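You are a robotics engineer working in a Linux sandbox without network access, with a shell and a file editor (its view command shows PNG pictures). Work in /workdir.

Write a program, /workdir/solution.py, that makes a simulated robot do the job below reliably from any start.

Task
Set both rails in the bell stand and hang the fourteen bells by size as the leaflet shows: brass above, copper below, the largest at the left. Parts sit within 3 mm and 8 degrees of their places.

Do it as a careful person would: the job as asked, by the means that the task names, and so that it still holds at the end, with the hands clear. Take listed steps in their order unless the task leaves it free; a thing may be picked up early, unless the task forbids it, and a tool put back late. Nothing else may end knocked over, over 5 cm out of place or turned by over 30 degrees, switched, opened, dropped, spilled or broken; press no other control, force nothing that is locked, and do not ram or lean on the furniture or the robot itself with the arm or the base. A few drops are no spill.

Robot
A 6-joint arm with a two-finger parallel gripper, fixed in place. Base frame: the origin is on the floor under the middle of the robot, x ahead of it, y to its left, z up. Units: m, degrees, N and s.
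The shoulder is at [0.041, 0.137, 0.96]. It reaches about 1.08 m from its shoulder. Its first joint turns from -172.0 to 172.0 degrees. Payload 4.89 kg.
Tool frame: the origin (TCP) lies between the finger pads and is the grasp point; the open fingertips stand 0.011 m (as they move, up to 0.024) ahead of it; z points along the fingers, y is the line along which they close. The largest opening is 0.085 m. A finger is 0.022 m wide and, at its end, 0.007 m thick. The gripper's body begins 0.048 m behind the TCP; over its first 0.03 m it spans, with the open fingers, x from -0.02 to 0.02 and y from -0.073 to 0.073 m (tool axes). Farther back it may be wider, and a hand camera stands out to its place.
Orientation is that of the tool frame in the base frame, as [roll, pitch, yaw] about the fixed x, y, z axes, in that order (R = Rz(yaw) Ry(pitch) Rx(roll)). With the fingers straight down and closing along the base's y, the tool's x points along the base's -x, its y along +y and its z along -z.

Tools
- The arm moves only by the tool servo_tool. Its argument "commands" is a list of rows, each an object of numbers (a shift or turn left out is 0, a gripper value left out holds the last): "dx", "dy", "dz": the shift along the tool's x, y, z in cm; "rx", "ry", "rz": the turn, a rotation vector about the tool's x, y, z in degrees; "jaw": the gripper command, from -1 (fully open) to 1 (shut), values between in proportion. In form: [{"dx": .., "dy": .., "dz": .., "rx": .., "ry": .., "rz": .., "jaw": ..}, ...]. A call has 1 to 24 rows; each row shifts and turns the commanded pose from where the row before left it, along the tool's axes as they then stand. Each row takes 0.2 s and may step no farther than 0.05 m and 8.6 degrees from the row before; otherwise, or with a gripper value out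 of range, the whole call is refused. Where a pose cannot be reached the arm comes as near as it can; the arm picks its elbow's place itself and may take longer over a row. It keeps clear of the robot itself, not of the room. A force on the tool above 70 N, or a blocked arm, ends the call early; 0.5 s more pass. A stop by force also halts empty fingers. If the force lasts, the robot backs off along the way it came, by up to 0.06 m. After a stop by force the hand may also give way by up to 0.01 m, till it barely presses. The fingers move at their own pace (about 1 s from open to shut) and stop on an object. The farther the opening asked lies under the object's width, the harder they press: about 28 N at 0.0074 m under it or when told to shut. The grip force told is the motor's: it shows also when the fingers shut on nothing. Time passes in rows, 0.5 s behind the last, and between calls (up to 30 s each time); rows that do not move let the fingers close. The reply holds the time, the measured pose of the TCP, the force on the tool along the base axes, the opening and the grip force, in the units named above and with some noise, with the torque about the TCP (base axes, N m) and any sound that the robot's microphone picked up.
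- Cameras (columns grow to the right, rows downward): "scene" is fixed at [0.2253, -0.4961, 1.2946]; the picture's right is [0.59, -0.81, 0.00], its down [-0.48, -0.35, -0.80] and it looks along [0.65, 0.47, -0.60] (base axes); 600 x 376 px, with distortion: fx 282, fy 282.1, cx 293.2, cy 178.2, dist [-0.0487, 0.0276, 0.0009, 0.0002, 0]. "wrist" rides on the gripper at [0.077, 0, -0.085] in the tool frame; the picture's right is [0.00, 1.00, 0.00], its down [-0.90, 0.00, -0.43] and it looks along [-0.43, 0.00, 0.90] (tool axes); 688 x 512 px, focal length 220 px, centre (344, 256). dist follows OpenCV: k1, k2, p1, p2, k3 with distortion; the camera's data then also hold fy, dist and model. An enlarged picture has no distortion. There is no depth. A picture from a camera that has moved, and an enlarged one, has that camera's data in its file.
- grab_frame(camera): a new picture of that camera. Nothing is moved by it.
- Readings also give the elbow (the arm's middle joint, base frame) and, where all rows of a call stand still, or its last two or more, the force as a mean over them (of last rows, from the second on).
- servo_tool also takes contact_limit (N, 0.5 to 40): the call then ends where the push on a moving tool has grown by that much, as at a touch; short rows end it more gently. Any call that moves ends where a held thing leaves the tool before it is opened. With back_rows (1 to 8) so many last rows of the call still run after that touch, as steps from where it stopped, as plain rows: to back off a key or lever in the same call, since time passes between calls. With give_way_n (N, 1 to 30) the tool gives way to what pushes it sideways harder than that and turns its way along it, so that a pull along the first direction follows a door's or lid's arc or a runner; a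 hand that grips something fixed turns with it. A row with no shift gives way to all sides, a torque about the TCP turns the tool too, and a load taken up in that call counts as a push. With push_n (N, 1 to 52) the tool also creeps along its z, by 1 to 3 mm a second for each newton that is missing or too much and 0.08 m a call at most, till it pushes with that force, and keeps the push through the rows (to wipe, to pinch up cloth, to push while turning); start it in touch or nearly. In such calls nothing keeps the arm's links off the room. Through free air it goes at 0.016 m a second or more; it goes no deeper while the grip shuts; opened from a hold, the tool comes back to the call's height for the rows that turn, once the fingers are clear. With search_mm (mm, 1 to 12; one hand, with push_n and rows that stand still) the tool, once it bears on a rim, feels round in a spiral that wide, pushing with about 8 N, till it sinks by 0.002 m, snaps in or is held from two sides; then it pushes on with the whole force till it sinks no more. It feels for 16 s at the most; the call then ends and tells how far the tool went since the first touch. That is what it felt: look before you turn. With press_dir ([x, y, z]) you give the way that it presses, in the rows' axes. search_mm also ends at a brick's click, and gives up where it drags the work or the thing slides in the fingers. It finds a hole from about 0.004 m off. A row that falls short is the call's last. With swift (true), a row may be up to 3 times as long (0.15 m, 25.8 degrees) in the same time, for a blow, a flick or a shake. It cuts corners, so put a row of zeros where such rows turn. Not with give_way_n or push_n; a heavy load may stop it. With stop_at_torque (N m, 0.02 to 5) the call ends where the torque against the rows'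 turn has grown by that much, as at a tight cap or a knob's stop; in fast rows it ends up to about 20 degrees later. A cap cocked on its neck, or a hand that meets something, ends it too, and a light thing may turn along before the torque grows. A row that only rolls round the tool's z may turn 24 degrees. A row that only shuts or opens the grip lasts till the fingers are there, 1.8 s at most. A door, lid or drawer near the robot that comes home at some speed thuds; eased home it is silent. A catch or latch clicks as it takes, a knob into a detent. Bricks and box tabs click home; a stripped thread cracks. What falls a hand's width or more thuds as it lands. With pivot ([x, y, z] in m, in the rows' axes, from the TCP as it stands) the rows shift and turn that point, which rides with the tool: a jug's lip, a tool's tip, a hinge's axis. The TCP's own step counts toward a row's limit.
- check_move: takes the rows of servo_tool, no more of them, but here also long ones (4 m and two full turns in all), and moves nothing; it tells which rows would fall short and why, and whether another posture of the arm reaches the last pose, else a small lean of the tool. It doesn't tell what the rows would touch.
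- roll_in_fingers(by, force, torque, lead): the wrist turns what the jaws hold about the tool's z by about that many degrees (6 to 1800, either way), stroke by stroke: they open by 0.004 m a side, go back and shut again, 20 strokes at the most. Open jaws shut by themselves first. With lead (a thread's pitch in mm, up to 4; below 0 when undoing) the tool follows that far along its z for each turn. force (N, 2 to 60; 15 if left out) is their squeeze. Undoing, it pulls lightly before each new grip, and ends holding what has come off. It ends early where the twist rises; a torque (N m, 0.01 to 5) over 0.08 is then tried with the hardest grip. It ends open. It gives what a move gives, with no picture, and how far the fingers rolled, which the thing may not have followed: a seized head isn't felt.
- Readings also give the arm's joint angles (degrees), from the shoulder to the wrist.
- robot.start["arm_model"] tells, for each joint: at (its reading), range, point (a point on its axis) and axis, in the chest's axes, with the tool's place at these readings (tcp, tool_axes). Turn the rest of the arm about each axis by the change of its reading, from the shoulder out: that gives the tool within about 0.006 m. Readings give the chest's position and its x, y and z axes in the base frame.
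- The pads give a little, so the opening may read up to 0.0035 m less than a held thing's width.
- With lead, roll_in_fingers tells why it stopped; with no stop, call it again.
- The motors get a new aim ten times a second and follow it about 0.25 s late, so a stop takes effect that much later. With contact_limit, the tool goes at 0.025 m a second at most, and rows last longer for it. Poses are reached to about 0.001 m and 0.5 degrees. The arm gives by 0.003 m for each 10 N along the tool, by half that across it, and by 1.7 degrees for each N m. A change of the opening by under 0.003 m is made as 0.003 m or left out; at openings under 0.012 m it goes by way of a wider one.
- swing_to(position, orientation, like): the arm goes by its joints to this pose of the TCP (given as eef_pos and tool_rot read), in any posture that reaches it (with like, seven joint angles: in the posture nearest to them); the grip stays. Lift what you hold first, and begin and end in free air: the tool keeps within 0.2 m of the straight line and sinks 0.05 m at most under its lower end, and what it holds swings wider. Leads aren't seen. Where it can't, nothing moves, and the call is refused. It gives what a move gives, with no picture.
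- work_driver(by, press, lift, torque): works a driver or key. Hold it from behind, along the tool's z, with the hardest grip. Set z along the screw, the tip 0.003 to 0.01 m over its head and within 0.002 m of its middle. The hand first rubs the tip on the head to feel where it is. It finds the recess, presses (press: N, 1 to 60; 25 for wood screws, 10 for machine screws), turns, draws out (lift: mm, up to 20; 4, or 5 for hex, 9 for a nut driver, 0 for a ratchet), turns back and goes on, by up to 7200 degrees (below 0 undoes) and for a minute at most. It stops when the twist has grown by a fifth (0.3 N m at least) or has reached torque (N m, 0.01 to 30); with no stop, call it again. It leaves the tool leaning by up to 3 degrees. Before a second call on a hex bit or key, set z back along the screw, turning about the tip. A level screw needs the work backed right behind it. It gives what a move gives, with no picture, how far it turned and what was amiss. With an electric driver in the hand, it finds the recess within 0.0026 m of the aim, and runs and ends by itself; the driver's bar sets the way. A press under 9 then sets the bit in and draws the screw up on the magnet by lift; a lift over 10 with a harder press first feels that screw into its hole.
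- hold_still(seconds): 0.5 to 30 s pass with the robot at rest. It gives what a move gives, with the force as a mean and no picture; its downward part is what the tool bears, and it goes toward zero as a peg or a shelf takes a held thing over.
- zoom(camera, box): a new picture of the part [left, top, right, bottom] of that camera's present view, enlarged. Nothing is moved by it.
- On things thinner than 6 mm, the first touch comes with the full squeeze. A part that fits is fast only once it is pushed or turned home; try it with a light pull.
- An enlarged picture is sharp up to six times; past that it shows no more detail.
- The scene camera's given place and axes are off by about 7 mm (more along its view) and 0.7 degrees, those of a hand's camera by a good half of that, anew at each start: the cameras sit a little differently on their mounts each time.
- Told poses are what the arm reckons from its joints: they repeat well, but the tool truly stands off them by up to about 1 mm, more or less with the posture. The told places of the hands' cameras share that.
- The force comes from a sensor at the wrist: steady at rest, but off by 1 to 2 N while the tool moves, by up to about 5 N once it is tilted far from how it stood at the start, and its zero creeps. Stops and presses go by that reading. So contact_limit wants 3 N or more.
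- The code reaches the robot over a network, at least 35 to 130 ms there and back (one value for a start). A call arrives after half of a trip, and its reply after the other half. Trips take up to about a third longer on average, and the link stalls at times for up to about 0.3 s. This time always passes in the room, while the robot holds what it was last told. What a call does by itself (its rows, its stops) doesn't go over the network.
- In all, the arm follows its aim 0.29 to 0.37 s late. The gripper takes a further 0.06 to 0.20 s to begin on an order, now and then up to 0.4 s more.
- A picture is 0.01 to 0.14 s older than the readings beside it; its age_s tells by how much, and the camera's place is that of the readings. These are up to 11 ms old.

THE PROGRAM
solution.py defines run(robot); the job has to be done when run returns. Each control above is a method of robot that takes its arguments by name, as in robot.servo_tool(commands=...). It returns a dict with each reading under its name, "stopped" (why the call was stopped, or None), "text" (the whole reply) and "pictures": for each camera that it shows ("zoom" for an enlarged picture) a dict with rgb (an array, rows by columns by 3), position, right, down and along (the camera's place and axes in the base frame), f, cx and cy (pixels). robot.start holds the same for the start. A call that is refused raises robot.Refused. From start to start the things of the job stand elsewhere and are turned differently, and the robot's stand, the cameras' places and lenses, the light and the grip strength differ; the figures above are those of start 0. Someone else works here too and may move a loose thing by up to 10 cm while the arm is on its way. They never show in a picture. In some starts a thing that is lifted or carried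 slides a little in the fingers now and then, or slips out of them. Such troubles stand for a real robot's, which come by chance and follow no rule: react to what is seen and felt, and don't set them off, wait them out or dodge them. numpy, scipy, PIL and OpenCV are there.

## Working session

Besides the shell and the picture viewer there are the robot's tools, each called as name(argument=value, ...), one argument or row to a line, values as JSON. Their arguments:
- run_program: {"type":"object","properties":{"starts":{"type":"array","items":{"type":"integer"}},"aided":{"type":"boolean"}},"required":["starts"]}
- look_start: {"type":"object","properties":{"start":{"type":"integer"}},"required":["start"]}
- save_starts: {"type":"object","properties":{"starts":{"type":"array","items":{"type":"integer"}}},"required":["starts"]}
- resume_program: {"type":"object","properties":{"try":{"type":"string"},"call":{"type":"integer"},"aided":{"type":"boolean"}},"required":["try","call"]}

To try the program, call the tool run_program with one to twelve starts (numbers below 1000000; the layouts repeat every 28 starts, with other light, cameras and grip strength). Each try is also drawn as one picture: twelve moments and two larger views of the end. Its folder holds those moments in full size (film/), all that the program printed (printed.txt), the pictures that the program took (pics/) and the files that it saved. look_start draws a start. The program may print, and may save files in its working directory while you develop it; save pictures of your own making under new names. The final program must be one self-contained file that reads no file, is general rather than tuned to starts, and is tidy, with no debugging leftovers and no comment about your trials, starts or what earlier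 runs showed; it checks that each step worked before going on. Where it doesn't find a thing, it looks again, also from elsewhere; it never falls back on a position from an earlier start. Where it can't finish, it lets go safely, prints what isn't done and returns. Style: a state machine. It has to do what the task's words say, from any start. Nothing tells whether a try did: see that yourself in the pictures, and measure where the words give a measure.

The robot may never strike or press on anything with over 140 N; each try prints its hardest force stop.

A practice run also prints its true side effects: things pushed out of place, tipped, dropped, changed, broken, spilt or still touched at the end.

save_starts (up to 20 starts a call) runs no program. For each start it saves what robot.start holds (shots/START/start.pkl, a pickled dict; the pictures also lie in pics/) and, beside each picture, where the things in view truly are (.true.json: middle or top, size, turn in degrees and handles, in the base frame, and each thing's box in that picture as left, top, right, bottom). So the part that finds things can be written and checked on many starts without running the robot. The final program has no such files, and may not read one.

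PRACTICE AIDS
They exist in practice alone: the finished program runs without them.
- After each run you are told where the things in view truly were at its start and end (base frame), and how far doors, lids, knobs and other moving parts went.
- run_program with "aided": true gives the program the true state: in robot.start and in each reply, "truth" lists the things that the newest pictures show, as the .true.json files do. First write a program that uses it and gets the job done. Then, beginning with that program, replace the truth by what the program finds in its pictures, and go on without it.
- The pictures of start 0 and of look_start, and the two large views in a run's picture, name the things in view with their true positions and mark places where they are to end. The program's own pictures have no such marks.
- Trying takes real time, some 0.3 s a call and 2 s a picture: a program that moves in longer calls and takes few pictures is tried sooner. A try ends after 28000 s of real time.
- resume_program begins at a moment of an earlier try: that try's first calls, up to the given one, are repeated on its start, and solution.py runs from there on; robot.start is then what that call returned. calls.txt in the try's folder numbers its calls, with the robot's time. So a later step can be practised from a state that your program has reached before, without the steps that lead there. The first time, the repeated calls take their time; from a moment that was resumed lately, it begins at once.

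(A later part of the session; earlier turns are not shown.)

run_program(
  starts=[2,3,7,9,24,13],
  aided=true,
)

```text
start 2: the program ran to its end; ended at 269 s after 132 calls; force stops 0; side effects: none; picture: runs/013_start2/film.png
truly, at the start (base frame, m): bell stand middle [0.791, -0.099, 0.845], turned -94.0 degrees; hook rail middle [0.567, -0.089, 0.769], turned -88.0 degrees; hook rail middle [0.627, -0.088, 0.769], turned -88.0 degrees; brass cone bell middle [0.666, 0.315, 0.779], turned -92.0 degrees; brass cone bell middle [0.596, 0.215, 0.778], turned -71.0 degrees; brass cone bell middle [0.794, 0.303, 0.776], turned -38.0 degrees; brass cone bell middle [0.663, 0.179, 0.774], turned 54.0 degrees; brass cone bell middle [0.718, 0.253, 0.772], turned -92.0 degrees; brass cone bell middle [0.772, 0.196, 0.77], turned -92.0 degrees; brass cone bell middle [0.58, 0.303, 0.768], turned -92.0 degrees; copper cow bell middle [0.788, -0.525, 0.779], turned -55.0 degrees; copper cow bell middle [0.594, -0.422, 0.777], turned -88.0 degrees; copper cow bell middle [0.653, -0.396, 0.775], turned -28.0 degrees; copper cow bell middle [0.722, -0.492, 0.773], turned -168.0 degrees; copper cow bell middle [0.813, -0.435, 0.771], turned -107.0 degrees; copper cow bell middle [0.597, -0.512, 0.769], turned -88.0 degrees
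truly, at the end (base frame, m): bell stand middle [0.791, -0.099, 0.845], turned -94.0 degrees; hook rail middle [0.567, -0.089, 0.769], turned -88.0 degrees; hook rail middle [0.706, -0.086, 0.757], turned -89.0 degrees; brass cone bell middle [0.666, 0.315, 0.779], turned -92.0 degrees; brass cone bell middle [0.596, 0.215, 0.778], turned -71.0 degrees; brass cone bell middle [0.794, 0.303, 0.776], turned -38.0 degrees; brass cone bell middle [0.663, 0.179, 0.774], turned 54.0 degrees; brass cone bell middle [0.718, 0.253, 0.772], turned -92.0 degrees; brass cone bell middle [0.772, 0.196, 0.77], turned -92.0 degrees; brass cone bell middle [0.58, 0.303, 0.768], turned -92.0 degrees; copper cow bell middle [0.788, -0.525, 0.779], turned -55.0 degrees; copper cow bell middle [0.594, -0.422, 0.777], turned -88.0 degrees; copper cow bell middle [0.653, -0.396, 0.775], turned -28.0 degrees; copper cow bell middle [0.722, -0.492, 0.773], turned -168.0 degrees; copper cow bell middle [0.813, -0.435, 0.771], turned -107.0 degrees; copper cow bell middle [0.597, -0.512, 0.769], turned -88.0 degrees
PICK: there is no way to grasp a rail
PICK: there is no way to grasp a rail
PICK: there is no way to grasp a rail
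PICK: there is no way to grasp a rail
PICK: there is no way to grasp a rail
PICK: there is no way to grasp a rail
PICK: there is no way to grasp a rail
PICK: there is no way to grasp a rail
PICK: there is no way to grasp a rail
PICK: there is no way to grasp a rail
PICK: there is no way to grasp a rail
PICK: there is no way to grasp a rail
PICK: there is no way to grasp a rail
PICK: there is no way to grasp a rail
Not done: the rail for the copper bells, the rail for the brass bells, brass bell 1, brass bell 2, brass bell 3, brass bell 4, brass bell 5, brass bell 6, brass bell 7, copper bell 1, copper bell 2, copper bell 3, copper bell 4, copper bell 5, copper bell 6, copper bell 7

start 3: the program ran to its end; ended at 1501 s after 774 calls; force stops 1, the hardest at 223 N; side effects: none; picture: runs/013_start3/film.png
truly, at the start (base frame, m): bell stand middle [0.792, -0.052, 0.845], turned -88.0 degrees; hook rail middle [0.561, -0.075, 0.769], turned -89.0 degrees; hook rail middle [0.621, -0.074, 0.769], turned -89.0 degrees; brass cone bell middle [0.671, 0.363, 0.779], turned -84.0 degrees; brass cone bell middle [0.597, 0.25, 0.778], turned -84.0 degrees; brass cone bell middle [0.786, 0.343, 0.776], turned 73.0 degrees; brass cone bell middle [0.668, 0.259, 0.774], turned -173.0 degrees; brass cone bell middle [0.731, 0.309, 0.772], turned -84.0 degrees; brass cone bell middle [0.766, 0.241, 0.77], turned 146.0 degrees; brass cone bell middle [0.588, 0.339, 0.768], turned -84.0 degrees; copper cow bell middle [0.785, -0.467, 0.779], turned -90.0 degrees; copper cow bell middle [0.61, -0.384, 0.777], turned -102.0 degrees; copper cow bell middle [0.674, -0.378, 0.775], turned -179.0 degrees; copper cow bell middle [0.73, -0.412, 0.773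], turned -90.0 degrees; copper cow bell middle [0.785, -0.357, 0.771], turned -90.0 degrees; copper cow bell middle [0.611, -0.459, 0.769], turned -71.0 degrees
truly, at the end (base frame, m): bell stand middle [0.792, -0.052, 0.845], turned -88.0 degrees; hook rail middle [0.824, -0.052, 0.936], turned -88.0 degrees; hook rail middle [0.759, -0.053, 0.836], turned -88.0 degrees; brass cone bell middle [0.812, 0.116, 0.902], turned -88.0 degrees; brass cone bell middle [0.813, 0.06, 0.904], turned 92.0 degrees; brass cone bell middle [0.814, 0.004, 0.906], turned -89.0 degrees; brass cone bell middle [0.816, -0.052, 0.908], turned -93.0 degrees; brass cone bell middle [0.818, -0.108, 0.91], turned 92.0 degrees; brass cone bell middle [0.82, -0.164, 0.912], turned 91.0 degrees; brass cone bell middle [0.821, -0.22, 0.913], turned -89.0 degrees; copper cow bell middle [0.747, 0.114, 0.803], turned 92.0 degrees; copper cow bell middle [0.749, 0.058, 0.805], turned -89.0 degrees; copper cow bell middle [0.75, 0.002, 0.807], turned -88.0 degrees; copper cow bell middle [0.751, -0.053, 0.809], turned 92.0 degrees; copper cow bell middle [0.754, -0.11, 0.811], turned -88.0 degrees; copper cow bell middle [0.754, -0.165, 0.813], turned 94.0 degrees
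Both rails are set and all fourteen bells hang.

start 7: the program ran to its end; ended at 1086 s after 594 calls; force stops 0; side effects: none; picture: runs/013_start7/film.png
truly, at the start (base frame, m): bell stand middle [0.737, 0.051, 0.845], turned -89.0 degrees; hook rail middle [0.519, 0.03, 0.769], turned -94.0 degrees; hook rail middle [0.579, 0.026, 0.769], turned -94.0 degrees; brass cone bell middle [0.642, 0.441, 0.779], turned -49.0 degrees; brass cone bell middle [0.55, 0.325, 0.778], turned 55.0 degrees; brass cone bell middle [0.822, 0.446, 0.77], turned 179.0 degrees; brass cone bell middle [0.631, 0.35, 0.774], turned -120.0 degrees; brass cone bell middle [0.71, 0.392, 0.772], turned -3.0 degrees; brass cone bell middle [0.734, 0.347, 0.77], turned -89.0 degrees; brass cone bell middle [0.537, 0.443, 0.768], turned -89.0 degrees; copper cow bell middle [0.735, -0.367, 0.779], turned -90.0 degrees; copper cow bell middle [0.54, -0.267, 0.777], turned -90.0 degrees; copper cow bell middle [0.606, -0.256, 0.775], turned 95.0 degrees; copper cow bell middle [0.68, -0.312, 0.773], turned -90.0 degrees; copper cow bell middle [0.735, -0.257, 0.771], turned -90.0 degrees; copper cow bell middle [0.54, -0.357, 0.769], turned -90.0 degrees
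truly, at the end (base frame, m): bell stand middle [0.737, 0.051, 0.845], turned -89.0 degrees; hook rail middle [0.769, 0.051, 0.936], turned -89.0 degrees; hook rail middle [0.704, 0.05, 0.836], turned -89.0 degrees; brass cone bell middle [0.76, 0.219, 0.902], turned -89.0 degrees; brass cone bell middle [0.76, 0.164, 0.904], turned 93.0 degrees; brass cone bell middle [0.761, 0.108, 0.906], turned 91.0 degrees; brass cone bell middle [0.762, 0.052, 0.908], turned -89.0 degrees; brass cone bell middle [0.762, -0.005, 0.91], turned 90.0 degrees; brass cone bell middle [0.763, -0.061, 0.912], turned 92.0 degrees; brass cone bell middle [0.764, -0.116, 0.914], turned -89.0 degrees; copper cow bell middle [0.694, 0.218, 0.803], turned -88.0 degrees; copper cow bell middle [0.695, 0.162, 0.805], turned 93.0 degrees; copper cow bell middle [0.696, 0.106, 0.807], turned 92.0 degrees; copper cow bell middle [0.696, 0.05, 0.809], turned -93.0 degrees; copper cow bell middle [0.698, -0.006, 0.811], turned 91.0 degrees; copper cow bell middle [0.698, -0.062, 0.812], turned 91.0 degrees
Both rails are set and all fourteen bells hang.

start 9: the program ran to its end; ended at 1382 s after 707 calls; force stops 0; side effects: none; picture: runs/013_start9/film.png
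truly, at the start (base frame, m): bell stand middle [0.789, -0.053, 0.845], turned -92.0 degrees; hook rail middle [0.567, -0.057, 0.769], turned -88.0 degrees; hook rail middle [0.627, -0.055, 0.769], turned -88.0 degrees; brass cone bell middle [0.659, 0.362, 0.779], turned 80.0 degrees; brass cone bell middle [0.59, 0.247, 0.778], turned -90.0 degrees; brass cone bell middle [0.791, 0.313, 0.776], turned -64.0 degrees; brass cone bell middle [0.681, 0.24, 0.774], turned -4.0 degrees; brass cone bell middle [0.73, 0.292, 0.772], turned -90.0 degrees; brass cone bell middle [0.785, 0.237, 0.77], turned -90.0 degrees; brass cone bell middle [0.526, 0.315, 0.762], turned 151.0 degrees; copper cow bell middle [0.725, -0.484, 0.779], turned 164.0 degrees; copper cow bell middle [0.567, -0.369, 0.777], turned -93.0 degrees; copper cow bell middle [0.63, -0.359, 0.775], turned 50.0 degrees; copper cow bell middle [0.702, -0.408, 0.773], turned -5.0 degrees; copper cow bell middle [0.732, -0.344, 0.771], turned 68.0 degrees; copper cow bell middle [0.597, -0.45, 0.769], turned -28.0 degrees
truly, at the end (base frame, m): bell stand middle [0.79, -0.053, 0.845], turned -92.0 degrees; hook rail middle [0.762, -0.053, 0.859], turned -91.0 degrees; hook rail middle [0.757, -0.053, 0.836], turned -92.0 degrees; brass cone bell middle [0.659, 0.362, 0.779], turned 80.0 degrees; brass cone bell middle [0.59, 0.247, 0.778], turned -90.0 degrees; brass cone bell middle [0.791, 0.313, 0.776], turned -64.0 degrees; brass cone bell middle [0.681, 0.24, 0.774], turned -4.0 degrees; brass cone bell middle [0.73, 0.292, 0.772], turned -90.0 degrees; brass cone bell middle [0.785, 0.237, 0.77], turned -90.0 degrees; brass cone bell middle [0.526, 0.315, 0.762], turned 151.0 degrees; copper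 cow bell middle [0.756, 0.115, 0.803], turned 89.0 degrees; copper cow bell middle [0.753, 0.059, 0.805], turned -92.0 degrees; copper cow bell middle [0.751, 0.003, 0.807], turned 88.0 degrees; copper cow bell middle [0.75, -0.053, 0.809], turned -91.0 degrees; copper cow bell middle [0.749, -0.109, 0.811], turned -91.0 degrees; copper cow bell middle [0.746, -0.165, 0.813], turned -93.0 degrees
PICK: there is no way to grasp a rail
PICK: there is no way to grasp a rail
PICK: there is no way to grasp a rail
PICK: there is no way to grasp a rail
PICK: there is no way to grasp a rail
PICK: there is no way to grasp a rail
PICK: there is no way to grasp a rail
CARRY: the stand is not to be seen
Not done: the rail for the brass bells, brass bell 1, brass bell 2, brass bell 3, brass bell 4, brass bell 5, brass bell 6, brass bell 7

start 24: the program ran to its end; ended at 1735 s after 783 calls; force stops 0; side effects: none; picture: runs/013_start24/film.png
truly, at the start (base frame, m): bell stand middle [0.941, -0.009, 0.845], turned -87.0 degrees; hook rail middle [0.702, 0.0, 0.769], turned -89.0 degrees; hook rail middle [0.762, 0.001, 0.769], turned -89.0 degrees; brass cone bell middle [0.841, 0.418, 0.779], turned 134.0 degrees; brass cone bell middle [0.736, 0.324, 0.778], turned 25.0 degrees; brass cone bell middle [1.017, 0.351, 0.77], turned 86.0 degrees; brass cone bell middle [0.832, 0.282, 0.774], turned 124.0 degrees; brass cone bell middle [0.905, 0.349, 0.772], turned -115.0 degrees; brass cone bell middle [0.925, 0.293, 0.77], turned -91.0 degrees; brass cone bell middle [0.71, 0.401, 0.768], turned 122.0 degrees; copper cow bell middle [0.923, -0.421, 0.779], turned -90.0 degrees; copper cow bell middle [0.727, -0.322, 0.777], turned -90.0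 degrees; copper cow bell middle [0.812, -0.307, 0.775], turned -90.0 degrees; copper cow bell middle [0.855, -0.342, 0.773], turned 76.0 degrees; copper cow bell middle [0.933, -0.323, 0.771], turned -24.0 degrees; copper cow bell middle [0.706, -0.419, 0.769], turned -164.0 degrees
truly, at the end (base frame, m): bell stand middle [0.941, -0.009, 0.845], turned -87.0 degrees; hook rail middle [0.973, -0.008, 0.936], turned -87.0 degrees; hook rail middle [0.908, -0.01, 0.836], turned -87.0 degrees; brass cone bell middle [0.956, 0.16, 0.902], turned 94.0 degrees; brass cone bell middle [0.959, 0.104, 0.904], turned 93.0 degrees; brass cone bell middle [0.963, 0.048, 0.906], turned -86.0 degrees; brass cone bell middle [0.966, -0.008, 0.908], turned 92.0 degrees; brass cone bell middle [0.968, -0.064, 0.91], turned -86.0 degrees; brass cone bell middle [0.973, -0.12, 0.912], turned -88.0 degrees; brass cone bell middle [0.975, -0.176, 0.913], turned -86.0 degrees; copper cow bell middle [0.892, 0.157, 0.803], turned -87.0 degrees; copper cow bell middle [0.895, 0.102, 0.805], turned -88.0 degrees; copper cow bell middle [0.897, 0.045, 0.807], turned -87.0 degrees; copper cow bell middle [0.9, -0.011, 0.809], turned 92.0 degrees; copper cow bell middle [0.904, -0.067, 0.811], turned -87.0 degrees; copper cow bell middle [0.706, -0.419, 0.769], turned -164.0 degrees
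PICK: there is no way to grasp copper bell 6
PICK: there is no way to grasp copper bell 6
SEARCH: there is no place to look from
SEARCH: there is no place to look from
SEARCH: there is no place to look from
SEARCH: there is no place to look from
SEARCH: there is no place to look from
Not done: copper bell 6

start 13: the program ran to its end; ended at 2027 s after 885 calls; force stops 0; side effects: rack back bell0 on the floor; picture: runs/013_start13/film.png
truly, at the start (base frame, m): bell stand middle [0.748, 0.03, 0.845], turned -90.0 degrees; hook rail middle [0.518, 0.042, 0.769], turned -89.0 degrees; hook rail middle [0.578, 0.042, 0.769], turned -89.0 degrees; brass cone bell middle [0.625, 0.437, 0.779], turned -175.0 degrees; brass cone bell middle [0.541, 0.365, 0.778], turned -94.0 degrees; brass cone bell middle [0.754, 0.423, 0.776], turned 128.0 degrees; brass cone bell middle [0.625, 0.344, 0.774], turned -94.0 degrees; brass cone bell middle [0.68, 0.372, 0.772], turned -21.0 degrees; brass cone bell middle [0.735, 0.342, 0.77], turned -94.0 degrees; brass cone bell middle [0.541, 0.462, 0.768], turned -69.0 degrees; copper cow bell middle [0.739, -0.367, 0.779], turned -87.0 degrees; copper cow bell middle [0.552, -0.295, 0.777], turned -6.0 degrees; copper cow bell middle [0.61, -0.285, 0.775], turned 174.0 degrees; copper cow bell middle [0.681, -0.315, 0.773], turned -87.0 degrees; copper cow bell middle [0.707, -0.25, 0.771], turned 41.0 degrees; copper cow bell middle [0.544, -0.368, 0.769], turned -87.0 degrees
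truly, at the end (base frame, m): bell stand middle [0.748, 0.03, 0.845], turned -90.0 degrees; hook rail middle [0.781, 0.03, 0.936], turned -90.0 degrees; hook rail middle [0.716, 0.03, 0.836], turned -90.0 degrees; brass cone bell middle [0.361, 0.141, 0.033], turned -103.0 degrees; brass cone bell middle [0.774, 0.142, 0.904], turned -90.0 degrees; brass cone bell middle [0.773, 0.086, 0.906], turned 90.0 degrees; brass cone bell middle [0.773, 0.03, 0.908], turned 89.0 degrees; brass cone bell middle [0.773, -0.026, 0.91], turned 90.0 degrees; brass cone bell middle [0.773, -0.082, 0.912], turned -90.0 degrees; brass cone bell middle [0.774, -0.138, 0.914], turned -90.0 degrees; copper cow bell middle [0.709, 0.198, 0.803], turned -91.0 degrees; copper cow bell middle [0.708, 0.141, 0.805], turned -90.0 degrees; copper cow bell middle [0.709, 0.086, 0.807], turned 90.0 degrees; copper cow bell middle [0.708, 0.03, 0.809], turned -89.0 degrees; copper cow bell middle [0.708, -0.026, 0.811], turned -90.0 degrees; copper cow bell middle [0.708, -0.082, 0.813], turned -91.0 degrees
PICK: there is no way to grasp brass bell 1
PICK: there is no way to grasp brass bell 1
PICK: there is no way to grasp brass bell 1
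PICK: there is no way to grasp brass bell 1
PICK: there is no way to grasp brass bell 1
Not done: brass bell 1
```

```bash
cd /workdir && ls && ls runs 2>/dev/null | tail -20 && wc -l src/*.py dev/*.py && cat dev/build.sh
```

```text
dev
pics
runs
shots
solution.py
src
start0
tab.py
008_start7
009_start18
009_start21
009_start23
009_start25
009_start6
009_start9
010_start0
011_start18
011_start25
012_start1
012_start21
012_start23
012_start6
013_start13
013_start2
013_start24
013_start3
013_start7
013_start9
   164 src/10_geometry.py
   290 src/20_parts.py
   226 src/30_vision.py
    98 src/35_finding.py
   161 src/40_arm.py
   242 src/50_planning.py
   603 src/60_job.py
    47 dev/ba.py
    46 dev/ba2.py
    35 dev/base.py
    13 dev/brief.py
    19 dev/drop.py
     9 dev/ed.py
    11 dev/ev.py
    61 dev/exp1.py
    28 dev/exp2.py
    30 dev/exp3.py
    33 dev/exp4.py
    28 dev/exparm.py
    17 dev/geo.py
    46 dev/lib.py
    19 dev/mont.py
    74 dev/rec.py
    11 dev/show.py
    14 dev/t1.py
    35 dev/t10.py
    13 dev/t11.py
    17 dev/t12.py
    23 dev/t13.py
    12 dev/t14.py
    13 dev/t15.py
    23 dev/t16.py
    33 dev/t17.py
    12 dev/t18.py
     9 dev/t19.py
    45 dev/t2.py
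    20 dev/t20.py
    14 dev/t21.py
    21 dev/t22.py
    16 dev/t23.py
    12 dev/t3.py
     7 dev/t4.py
    17 dev/t5.py
     6 dev/t6.py
    16 dev/t7.py
    39 dev/t8.py
     9 dev/t9.py
     8 dev/truth.py
    11 dev/vw.py
  2756 total
#!/bin/sh
# dev/build.sh [final | extra dev files]
cd /workdir
if [ "$1" = final ]; then cat src/[0-9]*.py > solution.py; else cat src/[0-9]*.py dev/rec.py "$@" > solution.py; fi
python -m py_compile solution.py && wc -l solution.py; rm -rf __pycache__
```

```bash
cd /workdir && cat src/60_job.py
```

```text
# ------------------------------------------------------------------ knowing where things are

TABLE_HEIGHT = 0.74     # roughly; the pictures of the stand give it exactly


class Stuck(Exception):
    """A step cannot be carried out."""


class Workplace:
    """Keeps the poses of the things on the table, looks for them, and moves the arm between them."""

    WIDE = ((-48, 22), (0, -3), (48, 22))       # headings and leans of three looks
    PAIR = ((-35, 30), (35, 30))

    def __init__(self, arm):
        self.arm = arm
        self.poses = {}
        self.last_seen = {}

    def forget(self, part):
        if part in self.poses:
            self.last_seen[part] = apply(self.poses.pop(part), part.middle)

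    def room(self, without=None):
        return Room(self.arm.linkage, {part: pose for part, pose in self.poses.items() if part is not without})

    def on_table(self, x, y):
        """A point of the table top, given from the stand."""
        return apply(self.poses[STAND], (x, y, 0))

    def go(self, *goals, hand=None):
        """Travels through the goals, round everything known. False if there is no way or the arm was stopped."""
        room, way = self.room(), [self.arm.pose]
        for goal in goals:
            leg = room.route(way[-1], goal, hand or Hand(self.arm.opening))
            if leg is None:
                return False
            way += leg
        return self.arm.move(*way[1:])

    def shoot(self, target, radius, held=()):
        """A picture that knows what may hide what; held pairs a part with its pose in the hand."""
        shot = self.arm.shoot(target, radius)
        shot.set_screens({**self.poses, **{part: shot.tool @ in_hand for part, in_hand in held}})
        return shot

    def look(self, target, radius, distance, views, subject=None):
        """Pictures of a target from the views, or from the nearest ones that the arm and a clear sight allow."""
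        room, hand, shots = self.room(), Hand(self.arm.opening), []
        screens = self.room(subject).boxes
        changes = sorted(itertools.product((0, 15, -15, 30, -30), (0, 12, 24, 36, 48, -12), (1, 1.25, 1.5)),
                         key=lambda change: abs(change[0]) + abs(change[1]) + 70 * change[2])
        if (self.arm.pose[:3, 3] - target) @ turn(EZ, bearing(target))[:, 1] < 0:
            views = views[::-1]
        for heading, lean in views:
            for swing, tilt, stretch in changes:
                tool = self.arm.viewpoint(target, distance * stretch, heading + swing + bearing(target) / 2, lean + tilt)
                eye = (tool @ self.arm.mount)[:3, 3]
                hidden = screens.hide(eye, (target + 15 * MM * unit(eye - target))[None], 2 * MM)[0]
                if not (hidden and subject) and room.gap(tool, hand) > 14 * MM and self.go(tool):
                    shots.append(self.shoot(target, radius))
                    break
        if not shots:
            raise Stuck("there is no place to look from")
        return shots

    def find_stand(self):
        """Finds the stand from above the table, and calibrates the wrist camera on it."""
        arm = self.arm
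        arm.move(shifted(arm.pose, max(TABLE_HEIGHT + 0.36 - arm.pose[2, 3], 0) * EZ), opening=FULL_OPENING)
        for x, y in ((0.55, 0), (0.62, 0.15), (0.62, -0.15), (0.45, 0)):
            arm.move(frame((x, y, TABLE_HEIGHT + 0.41), tool_axes(0, 22)))
            middle = np.array([x + 0.28, y, TABLE_HEIGHT])
            self.poses = {STAND: find_on_table(STAND, middle, (240, 240), [arm.shoot(middle, 1.0)]).pose}
            shots = []
            for side, views in ((0.2, ((-50, 20), (10, 25))), (0, ((-20, -5), (20, 35))), (-0.2, ((-10, 25), (50, 20)))):
                shots += self.look(self.on_table(0, side) + 0.09 * EZ, 0.17 if side else 0.21, 0.34, views)
            rough = find_on_table(STAND, self.on_table(0, 0), (60, 60), shots)
            pads = arm.shoot(apply(arm.pose, (0, 0, 0)), 0.045)
            stand, correction = calibrate(rough.pose, shots, pads)
            if align(STAND, stand, shots, LEVEL).support > SURE:
                self.poses[STAND], arm.mount_error = stand, correction
                return
        raise Stuck("the stand was not found")

    def track_stand(self, held):
        """Measures the stand from where the hand is. If it has gone from its place, backs away and finds it anew."""
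        stand = self.poses[STAND]
        shots = [self.shoot(stand[:3, 3], 1.0, held)]
        fit = align(STAND, stand, shots, leeway((3, 3, 1), (0.01, 0.01, 1)), (4, 3, 1.5))
        stayed = fit.support > CLOSE + 0.04
        if not stayed:
            for _ in range(3):
                self.arm.move(shifted(self.arm.pose, (-0.04, 0, 0.05)))
                shots.append(self.arm.shoot(stand[:3, 3], 1.0))
            rough = find_on_table(STAND, stand[:3, 3], (130, 130), shots[1:]).pose
            fit = best_fit(align(STAND, pose, shots[1:], leeway((5, 5, 0.3), (0.01, 0.01, 2)))
                           for pose in (stand, frame(rough[:3, 3], turn(EZ, bearing(rough[:3, 0])))))
        if fit.support < SURE:
            raise Stuck("the stand is not to be seen")
        for part, pose in self.poses.items():
            if (abs(apply(inverse(stand), pose[:3, 3])) < Stand.BOARD[1])[:2].all():
                self.poses[part] = fit.pose @ inverse(stand) @ pose
        return stayed

    def find_fixture(self, part, middle, half, radius, distance, views):
        """Finds a tray or the leaflet, and returns the pictures. Where it isn't seen, it looks farther round."""
        for more in (1, 1.4):
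            shots = self.look(middle + 0.03 * EZ, more * radius, more * distance, views)
            fit = find_on_table(part, middle, more * np.array(half), shots)
            if fit.support > LIKELY:
                self.poses[part] = fit.pose
                break
        return shots

    def survey(self):
        """Looks over the table behind the stand, beside it and in front of it."""
        self.find_fixture(LEAFLET, self.on_table(0.14, 0), (120, 540), 1.0, 0.5, ((-5, 40), (35, 40)))
        for tray, x, y in ((BELL_TRAYS[1], -0.09, -0.36), (BELL_TRAYS[0], -0.09, 0.36), (RAIL_TRAY, -0.19, 0)):
            middle = self.on_table(x, y)
            shots = self.find_fixture(tray, middle, (60, 60), 0.2, 0.33, self.WIDE)
            if tray is RAIL_TRAY:
                self.note_rails(middle, shots, thorough=False)
            else:
                self.note_standing_bells(blobs(shots, middle, 220), shots)

    def note_rails(self, middle, shots, thorough):
        sweeps = [(np.arange(-15, 16), [0], range(-30, 31, 15), 40)]
        if thorough:
            sweeps += [(np.arange(-40, 41, 1.3), (-3, -1.5, 0, 1.5, 3), range(0, 360, 15), 55),
                       (np.arange(-12, 13, 1.5), np.arange(-24, 25, 1.5), range(0, 360, 15), 230)]
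        for sweep in sweeps:
            missing = [rail for rail in RAILS if rail not in self.poses]
            fits = find_rails(frame(middle, self.poses[STAND][:3, :3]), shots, *sweep) if missing else []
            new = [fit.pose for fit in fits
                   if not any(same_bar(fit.pose, self.poses[rail]) for rail in RAILS if rail in self.poses)]
            self.poses.update(zip(missing, new))

    def taken(self, spot, poses):
        """Whether one of the bells at these poses is at the spot."""
        return any(np.linalg.norm((apply(pose, bell.middle) - spot) * (1, 1, 0.5)) < 0.45 * bell.size + 4 * MM
                   for bell, pose in poses if isinstance(bell, Bell))

    def note_standing_bells(self, spots, shots):
        """Gives the missing bells the spots where they stand upright, each size once."""
        missing = [bell for bell in BELLS if bell not in self.poses]
        ground, finds, favourites = self.room().boxes, [], []
        for spot in spots[:45] if missing else ():
            if self.taken(spot, [*self.poses.items(), *favourites]):
                continue
            fits = bells_at(spot, missing, shots, fallen=False)
            for bell, fit in fits.items():
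                hover = abs(ground.gap(apply(fit.pose, bell.body)).min())
                fit.support -= 0.04 * max(hover / MM - 1.2, 0)
            best = max(fits, key=lambda bell: fits[bell].support, default=None)
            if best and fits[best].support > SURE:
                finds.append(fits)
                favourites.append((best, fits[best].pose))
                if sum(bell.metal == best.metal for bell, _ in favourites) == sum(
                        bell.metal == best.metal for bell in missing):
                    break
        table = np.array([[fits[bell].support if bell in fits else 0 for bell in missing] for fits in finds])
        for row, column in zip(*linear_sum_assignment(-table)) if finds else ():
            if table[row, column] > max(SURE, table[row].max() - 0.06):
                bell = missing[column]
                turned = [finds[row][bell].pose @ frame(axes=turn(EZ, yaw)) for yaw in (0, 20, -20)]
                self.poses[bell] = best_fit(align(bell, pose, shots, UPRIGHT, (3, 2, 1.5)) for pose in turned).pose

    def note_fallen_bell(self, bell, spots, shots):
        """Tries the spots for a bell in any attitude, and takes a close look at the likely ones."""
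        for first in range(0, min(len(spots), 75), 15):
            fits = []
            for spot in spots[first:first + 15]:
                if not self.taken(spot, self.poses.items()):
                    fits += bells_at(spot, [bell], shots, fallen=True).values()
                    if fits and fits[-1].support > SURE + 0.08:
                        break
            fit = polish(bell, best_fit(fits).pose, shots, FREE) if fits else None
            if fit and fit.support > SURE - 0.03:
                self.identify(bell, fit.pose)
            if bell in self.poses:
                return

    def identify(self, bell, pose):
        """Looks closely at what seems to be this bell, and notes it as the missing bell that it fits best."""
        middle = apply(pose, 0.7 * bell.middle)
        shots = self.look(middle, 0.065, 0.21, self.WIDE, subject=bell)
        again = bells_at(apply(pose, bell.middle), [bell], shots, fallen=True).values()
        pose = best_fit([align(bell, pose, shots, FREE), *again]).pose
        fits = {other: polish(other, pose, shots, FREE) for other in BELLS
                if other not in self.poses and other.metal == bell.metal and abs(other.rank - bell.rank) < 3}
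        best = max(fits, key=lambda other: fits[other].support)
        if fits[best].support > SURE and not self.taken(apply(fits[best].pose, best.middle), self.poses.items()):
            self.poses[best] = fits[best].pose

    def refresh(self, middle, shots):
        """Forgets the loose things round the middle that the pictures no longer show where they were."""
        for part, pose in list(self.poses.items()):
            if isinstance(part, (Bell, Rail)) and np.linalg.norm((pose[:3, 3] - middle) * (1, 1, 2)) < 0.19:
                fit = align(part, pose, shots, leeway(2, 4), (3, 1.5))
                if fit.support < SURE - 0.04 and pose[2, 3] < middle[2] + 0.08:
                    self.forget(part)
        for shot in shots:
            shot.set_screens(dict(self.poses))

    def search(self, part):
        """Looks for a part round where it was last seen, then all over the table."""
        places = [self.on_table(x, y) for x, y in ((-0.13, 0), (-0.1, 0.36), (-0.1, -0.36), (-0.14, 0.18),
                                                   (-0.14, -0.18), (0.05, 0), (-0.05, 0.52), (-0.05, -0.52))]
        if part in self.last_seen:
            start = np.r_[self.last_seen[part][:2], places[0][2]]
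        else:
            start = places[1 + METALS.index(part.metal) if isinstance(part, Bell) else 0] - 0.03 * EX
        for middle in [start] + sorted(places, key=lambda place: np.linalg.norm(place - start)):
            shots = self.look(middle + 0.03 * EZ, 0.2, 0.33, self.WIDE)
            self.refresh(middle, shots)
            if isinstance(part, Rail):
                self.note_rails(middle, shots, thorough=True)
            else:
                spots = blobs(shots, middle, 200)
                ranks = [rank + np.linalg.norm(spot - start) / (4 * MM) for rank, spot in enumerate(spots)]
                spots = [spots[index] for index in np.argsort(ranks)]
                self.note_standing_bells(spots, shots)
                if part not in self.poses:
                    self.note_fallen_bell(part, spots, shots)
            if part in self.poses:
                return True
        return False

    def confirm(self, part):
        """Takes a last look at a part that is about to be grasped. False if it isn't there any more."""
        pose = self.poses[part]
        shots = [self.shoot(apply(pose, 0.6 * part.middle), 0.045 if isinstance(part, Bell) else 0.14)]
        freedom = leeway((1.5, 1.5, 0.5), (1, 1, 6)) if isinstance(part, Bell) else leeway((1, 0.5, 0.5), 0.5)
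        fit = align(part, pose, shots, freedom, (4, 2.5, 1.5, 1))
        if fit.support < SURE:
            self.forget(part)
            return False
        self.poses[part] = fit.pose
        return True

    def measure_rail(self, rail, shots):
        """The pose of a rail in its seat, measured against the stand in the same pictures; None if it is gone."""
        fit = polish(rail, self.poses[rail], shots, FREE)
        stand = align(STAND, self.poses[STAND], shots, leeway(2, 0.3), (3, 1.5))
        if fit.support < SURE:
            self.forget(rail)
            return None
        self.poses[rail] = self.poses[STAND] @ inverse(stand.pose) @ fit.pose
        return self.poses[rail]

    def measure_bell(self, bell, shots):
        """The pose of a bell on its hook, measured against the rail in the same pictures; None if it is gone."""
        rail, bend = HOOKS[bell].seat.occupant(self.poses), Rail.HOOKS[bell.rank, 1]
        seen = align(rail, self.poses[rail], shots, leeway(1.5, (0.1, 0.5, 0.1)), (3, 2, 1.2)).pose
        freedom = leeway(6, (3, 3, 20))
        fit = polish(bell, self.poses[bell], shots, freedom)
        if fit.support < CLOSE + 0.08:
            poses = [self.poses[bell] @ frame(axes=turn(EZ, yaw)) for yaw in range(-60, 61, 15)]
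            guesses = best_guesses(bell, poses, shots, grid((-16, 20), (-4, 4), (-2, 8), 2), 2)
            fit = best_fit([fit] + [polish(bell, guess, shots, freedom) for _, guess in guesses[:2]])
        if fit.support < CLOSE:
            self.forget(bell)
            return None
        self.poses[bell] = fit.pose
        return shifted(fit.pose, apply(self.poses[rail], bend) - apply(seen, bend))

    def in_hand(self, part, expected):
        """The pose of the held part in the tool frame; None if the picture doesn't show it."""
        target = apply(self.arm.pose @ expected, 0.6 * part.middle)
        shot = self.shoot(target, 0.05 if isinstance(part, Bell) else 0.2)
        pose = shot.tool @ expected
< truncated lines 276-282 >
...(-9, 3), 1.5), 1.2, 120)
            fit = best_fit([fit] + [align(part, guess, [shot], leeway((2, 2, 5), 10), (2.5, 1.5, 1), prior=pose)
                                    for _, guess in guesses[:5]])
        return inverse(shot.tool) @ fit.pose if fit.support > CLOSE else None


# ------------------------------------------------------------------ the job

class State(Enum):
    SURVEY = auto()     # find the stand, the trays, the rails and the bells
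    CHOOSE = auto()     # take the next place that is not filled yet
    SEARCH = auto()     # look for a part that is not where it was
    PICK = auto()       # grasp the part and lift it
    CARRY = auto()      # bring it before its place
    SEAT = auto()       # lower a rail into its posts
    HANG = auto()       # thread a bell on its hook
    RELEASE = auto()    # let the part go in its place
    SET_DOWN = auto()   # put the part on a tray, to take it anew
    CHECK = auto()      # measure the part in its place
    REVIEW = auto()     # look over the whole stand
    DONE = auto()


class Job:
    """The state machine. Each state is a method that returns the next state."""

    TRIES = 14      # for each place

    def __init__(self, robot):
        self.arm = Arm(robot)
        self.world = Workplace(self.arm)
        self.places = [*SEATS.values(), *HOOKS.values()]
        self.filled, self.tries, self.failed_grasps = set(), Counter(), []
        self.place = self.part = None
        self.grasp = self.width = self.in_hand = self.lay = None

    @property
    def poses(self):
        return self.world.poses

    def planner(self):
        return Planner(self.arm.linkage, self.poses, self.part, self.place)

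    def loaded_hand(self):
        return Hand(self.arm.opening, self.part, self.in_hand)

    def run(self):
        state = State.SURVEY
        while state is not State.DONE:
            try:
                state = getattr(self, state.name.lower())()
            except (Stuck, self.arm.robot.Refused) as trouble:
                print(f"{state.name}: {trouble}")
                state = self.recover(state)
        self.finish()

    def recover(self, state):
        if state in (State.SURVEY, State.REVIEW):
            return State.DONE
        self.tries[self.place] += 1
        if self.arm.holding:
            return self.lower_and_let_go(self.arm.pose[2, 3] - TABLE_HEIGHT) if state is State.SET_DOWN else State.SET_DOWN
        return State.CHOOSE

    def survey(self):
        self.world.find_stand()
        self.world.survey()
        return State.CHOOSE

    def choose(self):
        waiting = [place for place in self.places if place not in self.filled and self.tries[place] < self.TRIES]
        seats = [place for place in waiting if isinstance(place, Seat)]
        hooks = [place for place in waiting if isinstance(place, Hook) and place.seat in self.filled]
        if seats:
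            self.place = seats[0]
            seated = [seat.occupant(self.poses) for seat in SEATS.values() if seat in self.filled]
            self.part = min((rail for rail in RAILS if rail not in seated), key=self.rail_order)
        elif hooks:
            self.place = min(hooks, key=lambda hook: self.tries[hook] // 5)
            self.part = self.place.bell
        else:
            return State.REVIEW
        self.tries[self.place] += 1
        return State.PICK if self.part in self.poses else State.SEARCH

    def rail_order(self, rail):
        """The rail in work goes first, then one that lies low: the other may have to be taken by its hooks."""
        if rail is self.part or rail not in self.poses:
            return 0
        return apply(self.poses[rail], Rail.HOOK[2])[2] - 0.02 * self.poses[rail][0, 3]

    def search(self):
        part, world = self.part, self.world
        place = self.place.pose(self.poses)
        if np.linalg.norm(world.last_seen.get(part, np.inf) - apply(place, part.middle)) < 30 * MM:
            if self.measure_in_place(self.place, part):
                self.filled.add(self.place)
                return State.CHOOSE
        if part not in self.poses and not world.search(part):
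            self.tries[self.place] += self.TRIES // 2
            raise Stuck(f"{part.name} was not found")
        return State.PICK

    def holding(self):
        """Whether the fingers still hold the part as wide as they took it."""
        return self.arm.holding and self.arm.opening > 0.6 * self.width

    def lost(self):
        """The part has left the fingers."""
        self.world.last_seen[self.part] = apply(self.arm.pose @ self.in_hand, self.part.middle)
        self.open_and_back_off()
        return State.CHOOSE

    def open_and_back_off(self):
        self.arm.grip(max(self.width + LET_GO, 14 * MM))
        self.arm.move(self.arm.pose @ frame(-40 * MM * EZ), stride=10 * MM)

    def pick(self):
        arm, part, planner = self.arm, self.part, self.planner()
        for grasp in itertools.islice(planner.grasps(self.failed_grasps), 30):
            hand, tool = Hand(grasp.opening), self.poses[part] @ grasp.pose
            before = tool @ frame(-(45 if isinstance(part, Bell) else 35) * MM * EZ)
            if planner.room.free([tool, before], hand, 1 * MM) and self.reach(before, grasp.opening):
                break
        else:
            self.world.forget(part)
            raise Stuck(f"there is no way to grasp {part.name}")
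        if not self.world.confirm(part):
            return State.CHOOSE
        pose = self.poses[part]
        tool = pose @ grasp.pose
        self.world.forget(part)
        arm.move(tool @ frame(-28 * MM * EZ), tool, stride=5 * MM, touch=6, rest=0)
        if within(arm.pose, tool, 2.5, 3):
            arm.grip(0)
        self.grasp, self.width, self.lay = grasp, arm.opening, pose[:3, :3]
        self.in_hand = inverse(arm.pose) @ pose
        if not arm.holding or abs(self.width - grasp.width) > (1.8 * MM if grasp.final else 0.5 * grasp.width):
            self.failed_grasps.append(tool)
            arm.grip(grasp.opening)
            arm.move(before, stride=15 * MM)
            return State.CHOOSE
        return self.lift(pose, before)

    def reach(self, goal, opening):
        """Travels to a pose with the fingers set to an opening."""
        way = self.world.room().route(self.arm.pose, goal, Hand(min(opening, self.arm.opening)))
        if way is None:
            return False
        if opening < self.arm.opening - 2 * MM:
            self.arm.grip(opening)
        if not self.arm.move(*way):
            raise Stuck("the arm met something on its way")
        if opening > self.arm.opening + 2 * MM:
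            self.arm.grip(opening)
        return True

    def lift(self, pose, before):
        """Takes the grasped part out of where it was: off a hook, straight up, or back the way the hand came."""
        arm, room, hand = self.arm, self.world.room(), self.loaded_hand()
        tool = arm.pose
        hooks = [hook.way_in(self.poses) for hook in HOOKS.values() if hook.seat in self.filled]
        on_hook = next((way for way in hooks if within(way[-1], pose, 20, 180)), None)
        if on_hook:
            way = [shifted(tool, step[:3, 3] - pose[:3, 3]) for step in on_hook[-2::-1]]
            free = arm.move(*way, stride=4 * MM, touch=4, rest=0)
        else:
            ends = [shifted(tool, 35 * MM * EZ), shifted(before, 12 * MM * EZ)]
            end = max(ends, key=lambda end: min(room.gap(end, hand), 8 * MM))
            free = arm.move(shifted(tool, 6 * MM * EZ), end, stride=5 * MM, touch=10, rest=0)
        if not free and self.holding():
            self.failed_grasps.append(tool)
        return State.CARRY if free and arm.holding else self.lost()

    def carry(self):
        """Brings the part before its place. A bell goes low and in front of the stand, not over it."""
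        way = self.way_to_place() if self.grasp.final and self.holding() else None
        arrived = False
        if way and isinstance(self.part, Bell) and not within(self.arm.pose, way[0], 100, 180):
            ring = apply(inverse(self.poses[STAND]), (way[0] @ self.in_hand)[:3, 3])
            front = shifted(way[0], self.poses[STAND][:3, :3] @ ((-0.17, 0, self.part.drop + 0.034) - ring * (1, 0, 1)))
            arrived = self.world.go(front, way[0], hand=self.loaded_hand())
        if way and not arrived and self.holding():
            arrived = self.world.go(way[0], hand=self.loaded_hand())
        if not self.arm.holding:
            return self.lost()
        if not arrived or not self.holding():
            return State.SET_DOWN
        if not self.world.track_stand([(self.part, self.in_hand)]):
            way = self.way_to_place()
            if not (way and self.world.go(way[0], hand=self.loaded_hand())):
                return State.SET_DOWN
        return State.SEAT if isinstance(self.part, Rail) else State.HANG

    def way_to_place(self):
        return self.planner().way_to_place(self.in_hand, self.grasp.width, 0)

    def measured_way(self):
        """The way to the place for the part as it now sits in the fingers; None if there is none."""
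        in_hand = self.world.in_hand(self.part, self.in_hand)
        if in_hand is None:
            return None
        self.in_hand = in_hand
        return self.way_to_place()

    def seat(self):
        """Lowers the rail into the posts, giving way to what it feels from the side."""
        arm = self.arm
        for aside in np.array([(0, 0, 0), (0, 2.5, 0), (0, -2.5, 0), (2.5, 0, 0), (-2.5, 0, 0)]) * MM:
            way = self.measured_way()
            if way is None:
                break
            above, seated = (shifted(pose, aside) for pose in way)
            arm.move(above, stride=10 * MM, rest=3)
            weight = arm.force
            for _ in range(5):
                arm.move(shifted(arm.pose, (seated[2, 3] - 1 * MM - arm.pose[2, 3]) * EZ), stride=2.5 * MM, touch=5)
                if not arm.holding or arm.pose[2, 3] < seated[2, 3] + 3 * MM:
                    break
                push = (arm.feel() - weight) * (1, 1, 0)
                if np.linalg.norm(push) > 0.8:
                    arm.move(shifted(arm.pose, 0.6 * MM * unit(push) + 1 * MM * EZ))
            if not arm.holding:
                break
            if arm.pose[2, 3] < seated[2, 3] + 12 * MM:
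                return State.RELEASE
            arm.move(above, stride=5 * MM, touch=20)
        return State.SET_DOWN

    def hang(self):
        """Threads the ring on the hook and lowers it into the bend; where it meets something it backs out."""
        arm = self.arm
        for _ in range(3):
            way = self.measured_way()
            if way is None:
                break
            if arm.move(*way[:-1], stride=4 * MM, touch=3.5, rest=0) and self.holding():
                again = self.measured_way() or way
                arm.move(again[-2], again[-1], stride=2 * MM, touch=3.5)
                if within(arm.pose, again[-1], 4, 4):
                    return State.RELEASE
            if not self.holding():
                return self.lost()
            passed = [pose for pose in way[:-1] if (arm.pose - pose)[0, 3] > -1 * MM]
            if not arm.move(*passed[::-1], way[0], stride=4 * MM, touch=7, rest=0):
                return self.lost()
        return State.SET_DOWN

    def release(self):
        self.open_and_back_off()
        return State.CHECK

    def set_down(self):
        """Brings the part over a free spot of a tray, corrects for any slip on the way, and lowers it."""
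        arm = self.arm
        for _ in range(2):
            if not arm.holding:
                return self.lost()
            in_hand = self.world.in_hand(self.part, self.in_hand)
            self.in_hand = self.in_hand if in_hand is None else in_hand
            planner = self.planner()
            for lay in (self.lay, (arm.pose @ self.in_hand)[:3, :3]):
                _, tool = planner.rest(self.in_hand, arm.opening + LET_GO, lay)
                if tool is not None and (self.world.go(shifted(tool, 20 * MM * EZ), hand=self.loaded_hand())
                                         or not arm.holding):
                    break
            else:
                raise Stuck(f"there is no free spot to set {self.part.name} down")
        return self.lower_and_let_go(40 * MM) if arm.holding else self.lost()

    def lower_and_let_go(self, depth):
        self.arm.move(shifted(self.arm.pose, -depth * EZ), stride=2.5 * MM, touch=4)
        pose = self.arm.pose @ self.in_hand
        self.world.last_seen[self.part] = apply(pose, self.part.middle)
        self.open_and_back_off()
        if isinstance(self.part, Bell):
            self.world.identify(self.part, pose)
        return State.CHOOSE

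    def check(self):
        if self.measure_in_place(self.place, self.part):
            self.filled.add(self.place)
        return State.CHOOSE

    def measure_in_place(self, place, part, **limits):
        """Takes a close look at a place. True if the part sits there; its pose is kept if it is seen at all."""
        world = self.world
        self.poses[part] = place.pose(self.poses)
        if isinstance(part, Rail):
            shots = world.look(self.poses[part][:3, 3], 0.17, 0.26, ((-40, 25), (0, 15), (40, 25)))
            pose = world.measure_rail(part, shots)
        else:
            shots = world.look(apply(self.poses[part], 0.4 * part.middle), 0.075, 0.19, world.PAIR, part)
            pose = world.measure_bell(part, shots)
        return pose is not None and place.holds(pose, self.poses, **limits)

    def review(self):
        """Looks over all hung bells once more, and takes up again any that has been disturbed."""
        limits, disturbed = {"mm": 2.6, "degrees": 6.5}, False
        for group in (BELLS[0:4], BELLS[4:7], BELLS[11:14], BELLS[7:11]):
            hung = [bell for bell in group if HOOKS[bell] in self.filled]
            if hung:
                middle = np.mean([apply(self.poses[bell], 0.5 * bell.middle) for bell in hung], axis=0)
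                shots = self.world.look(middle, 0.1, 0.22, self.world.PAIR)
            for bell in hung:
                hook, pose = HOOKS[bell], self.world.measure_bell(bell, shots)
                fine = pose is not None and hook.holds(pose, self.poses, **limits)
                if not fine and not self.measure_in_place(hook, bell, **limits):
                    self.filled.discard(hook)
                    disturbed = True
        return State.CHOOSE if disturbed else State.DONE

    def finish(self):
        """Takes the hand clear, and tells what is left undone."""
        if STAND in self.poses:
            self.world.go(frame(self.world.on_table(-0.26, 0) + 0.33 * EZ, tool_axes(0, 35)))
        undone = [place.name for place in self.places if place not in self.filled]
        print("Not done: " + ", ".join(undone) if undone else "Both rails are set and all fourteen bells hang.")


def run(robot):
    Job(robot).run()
```

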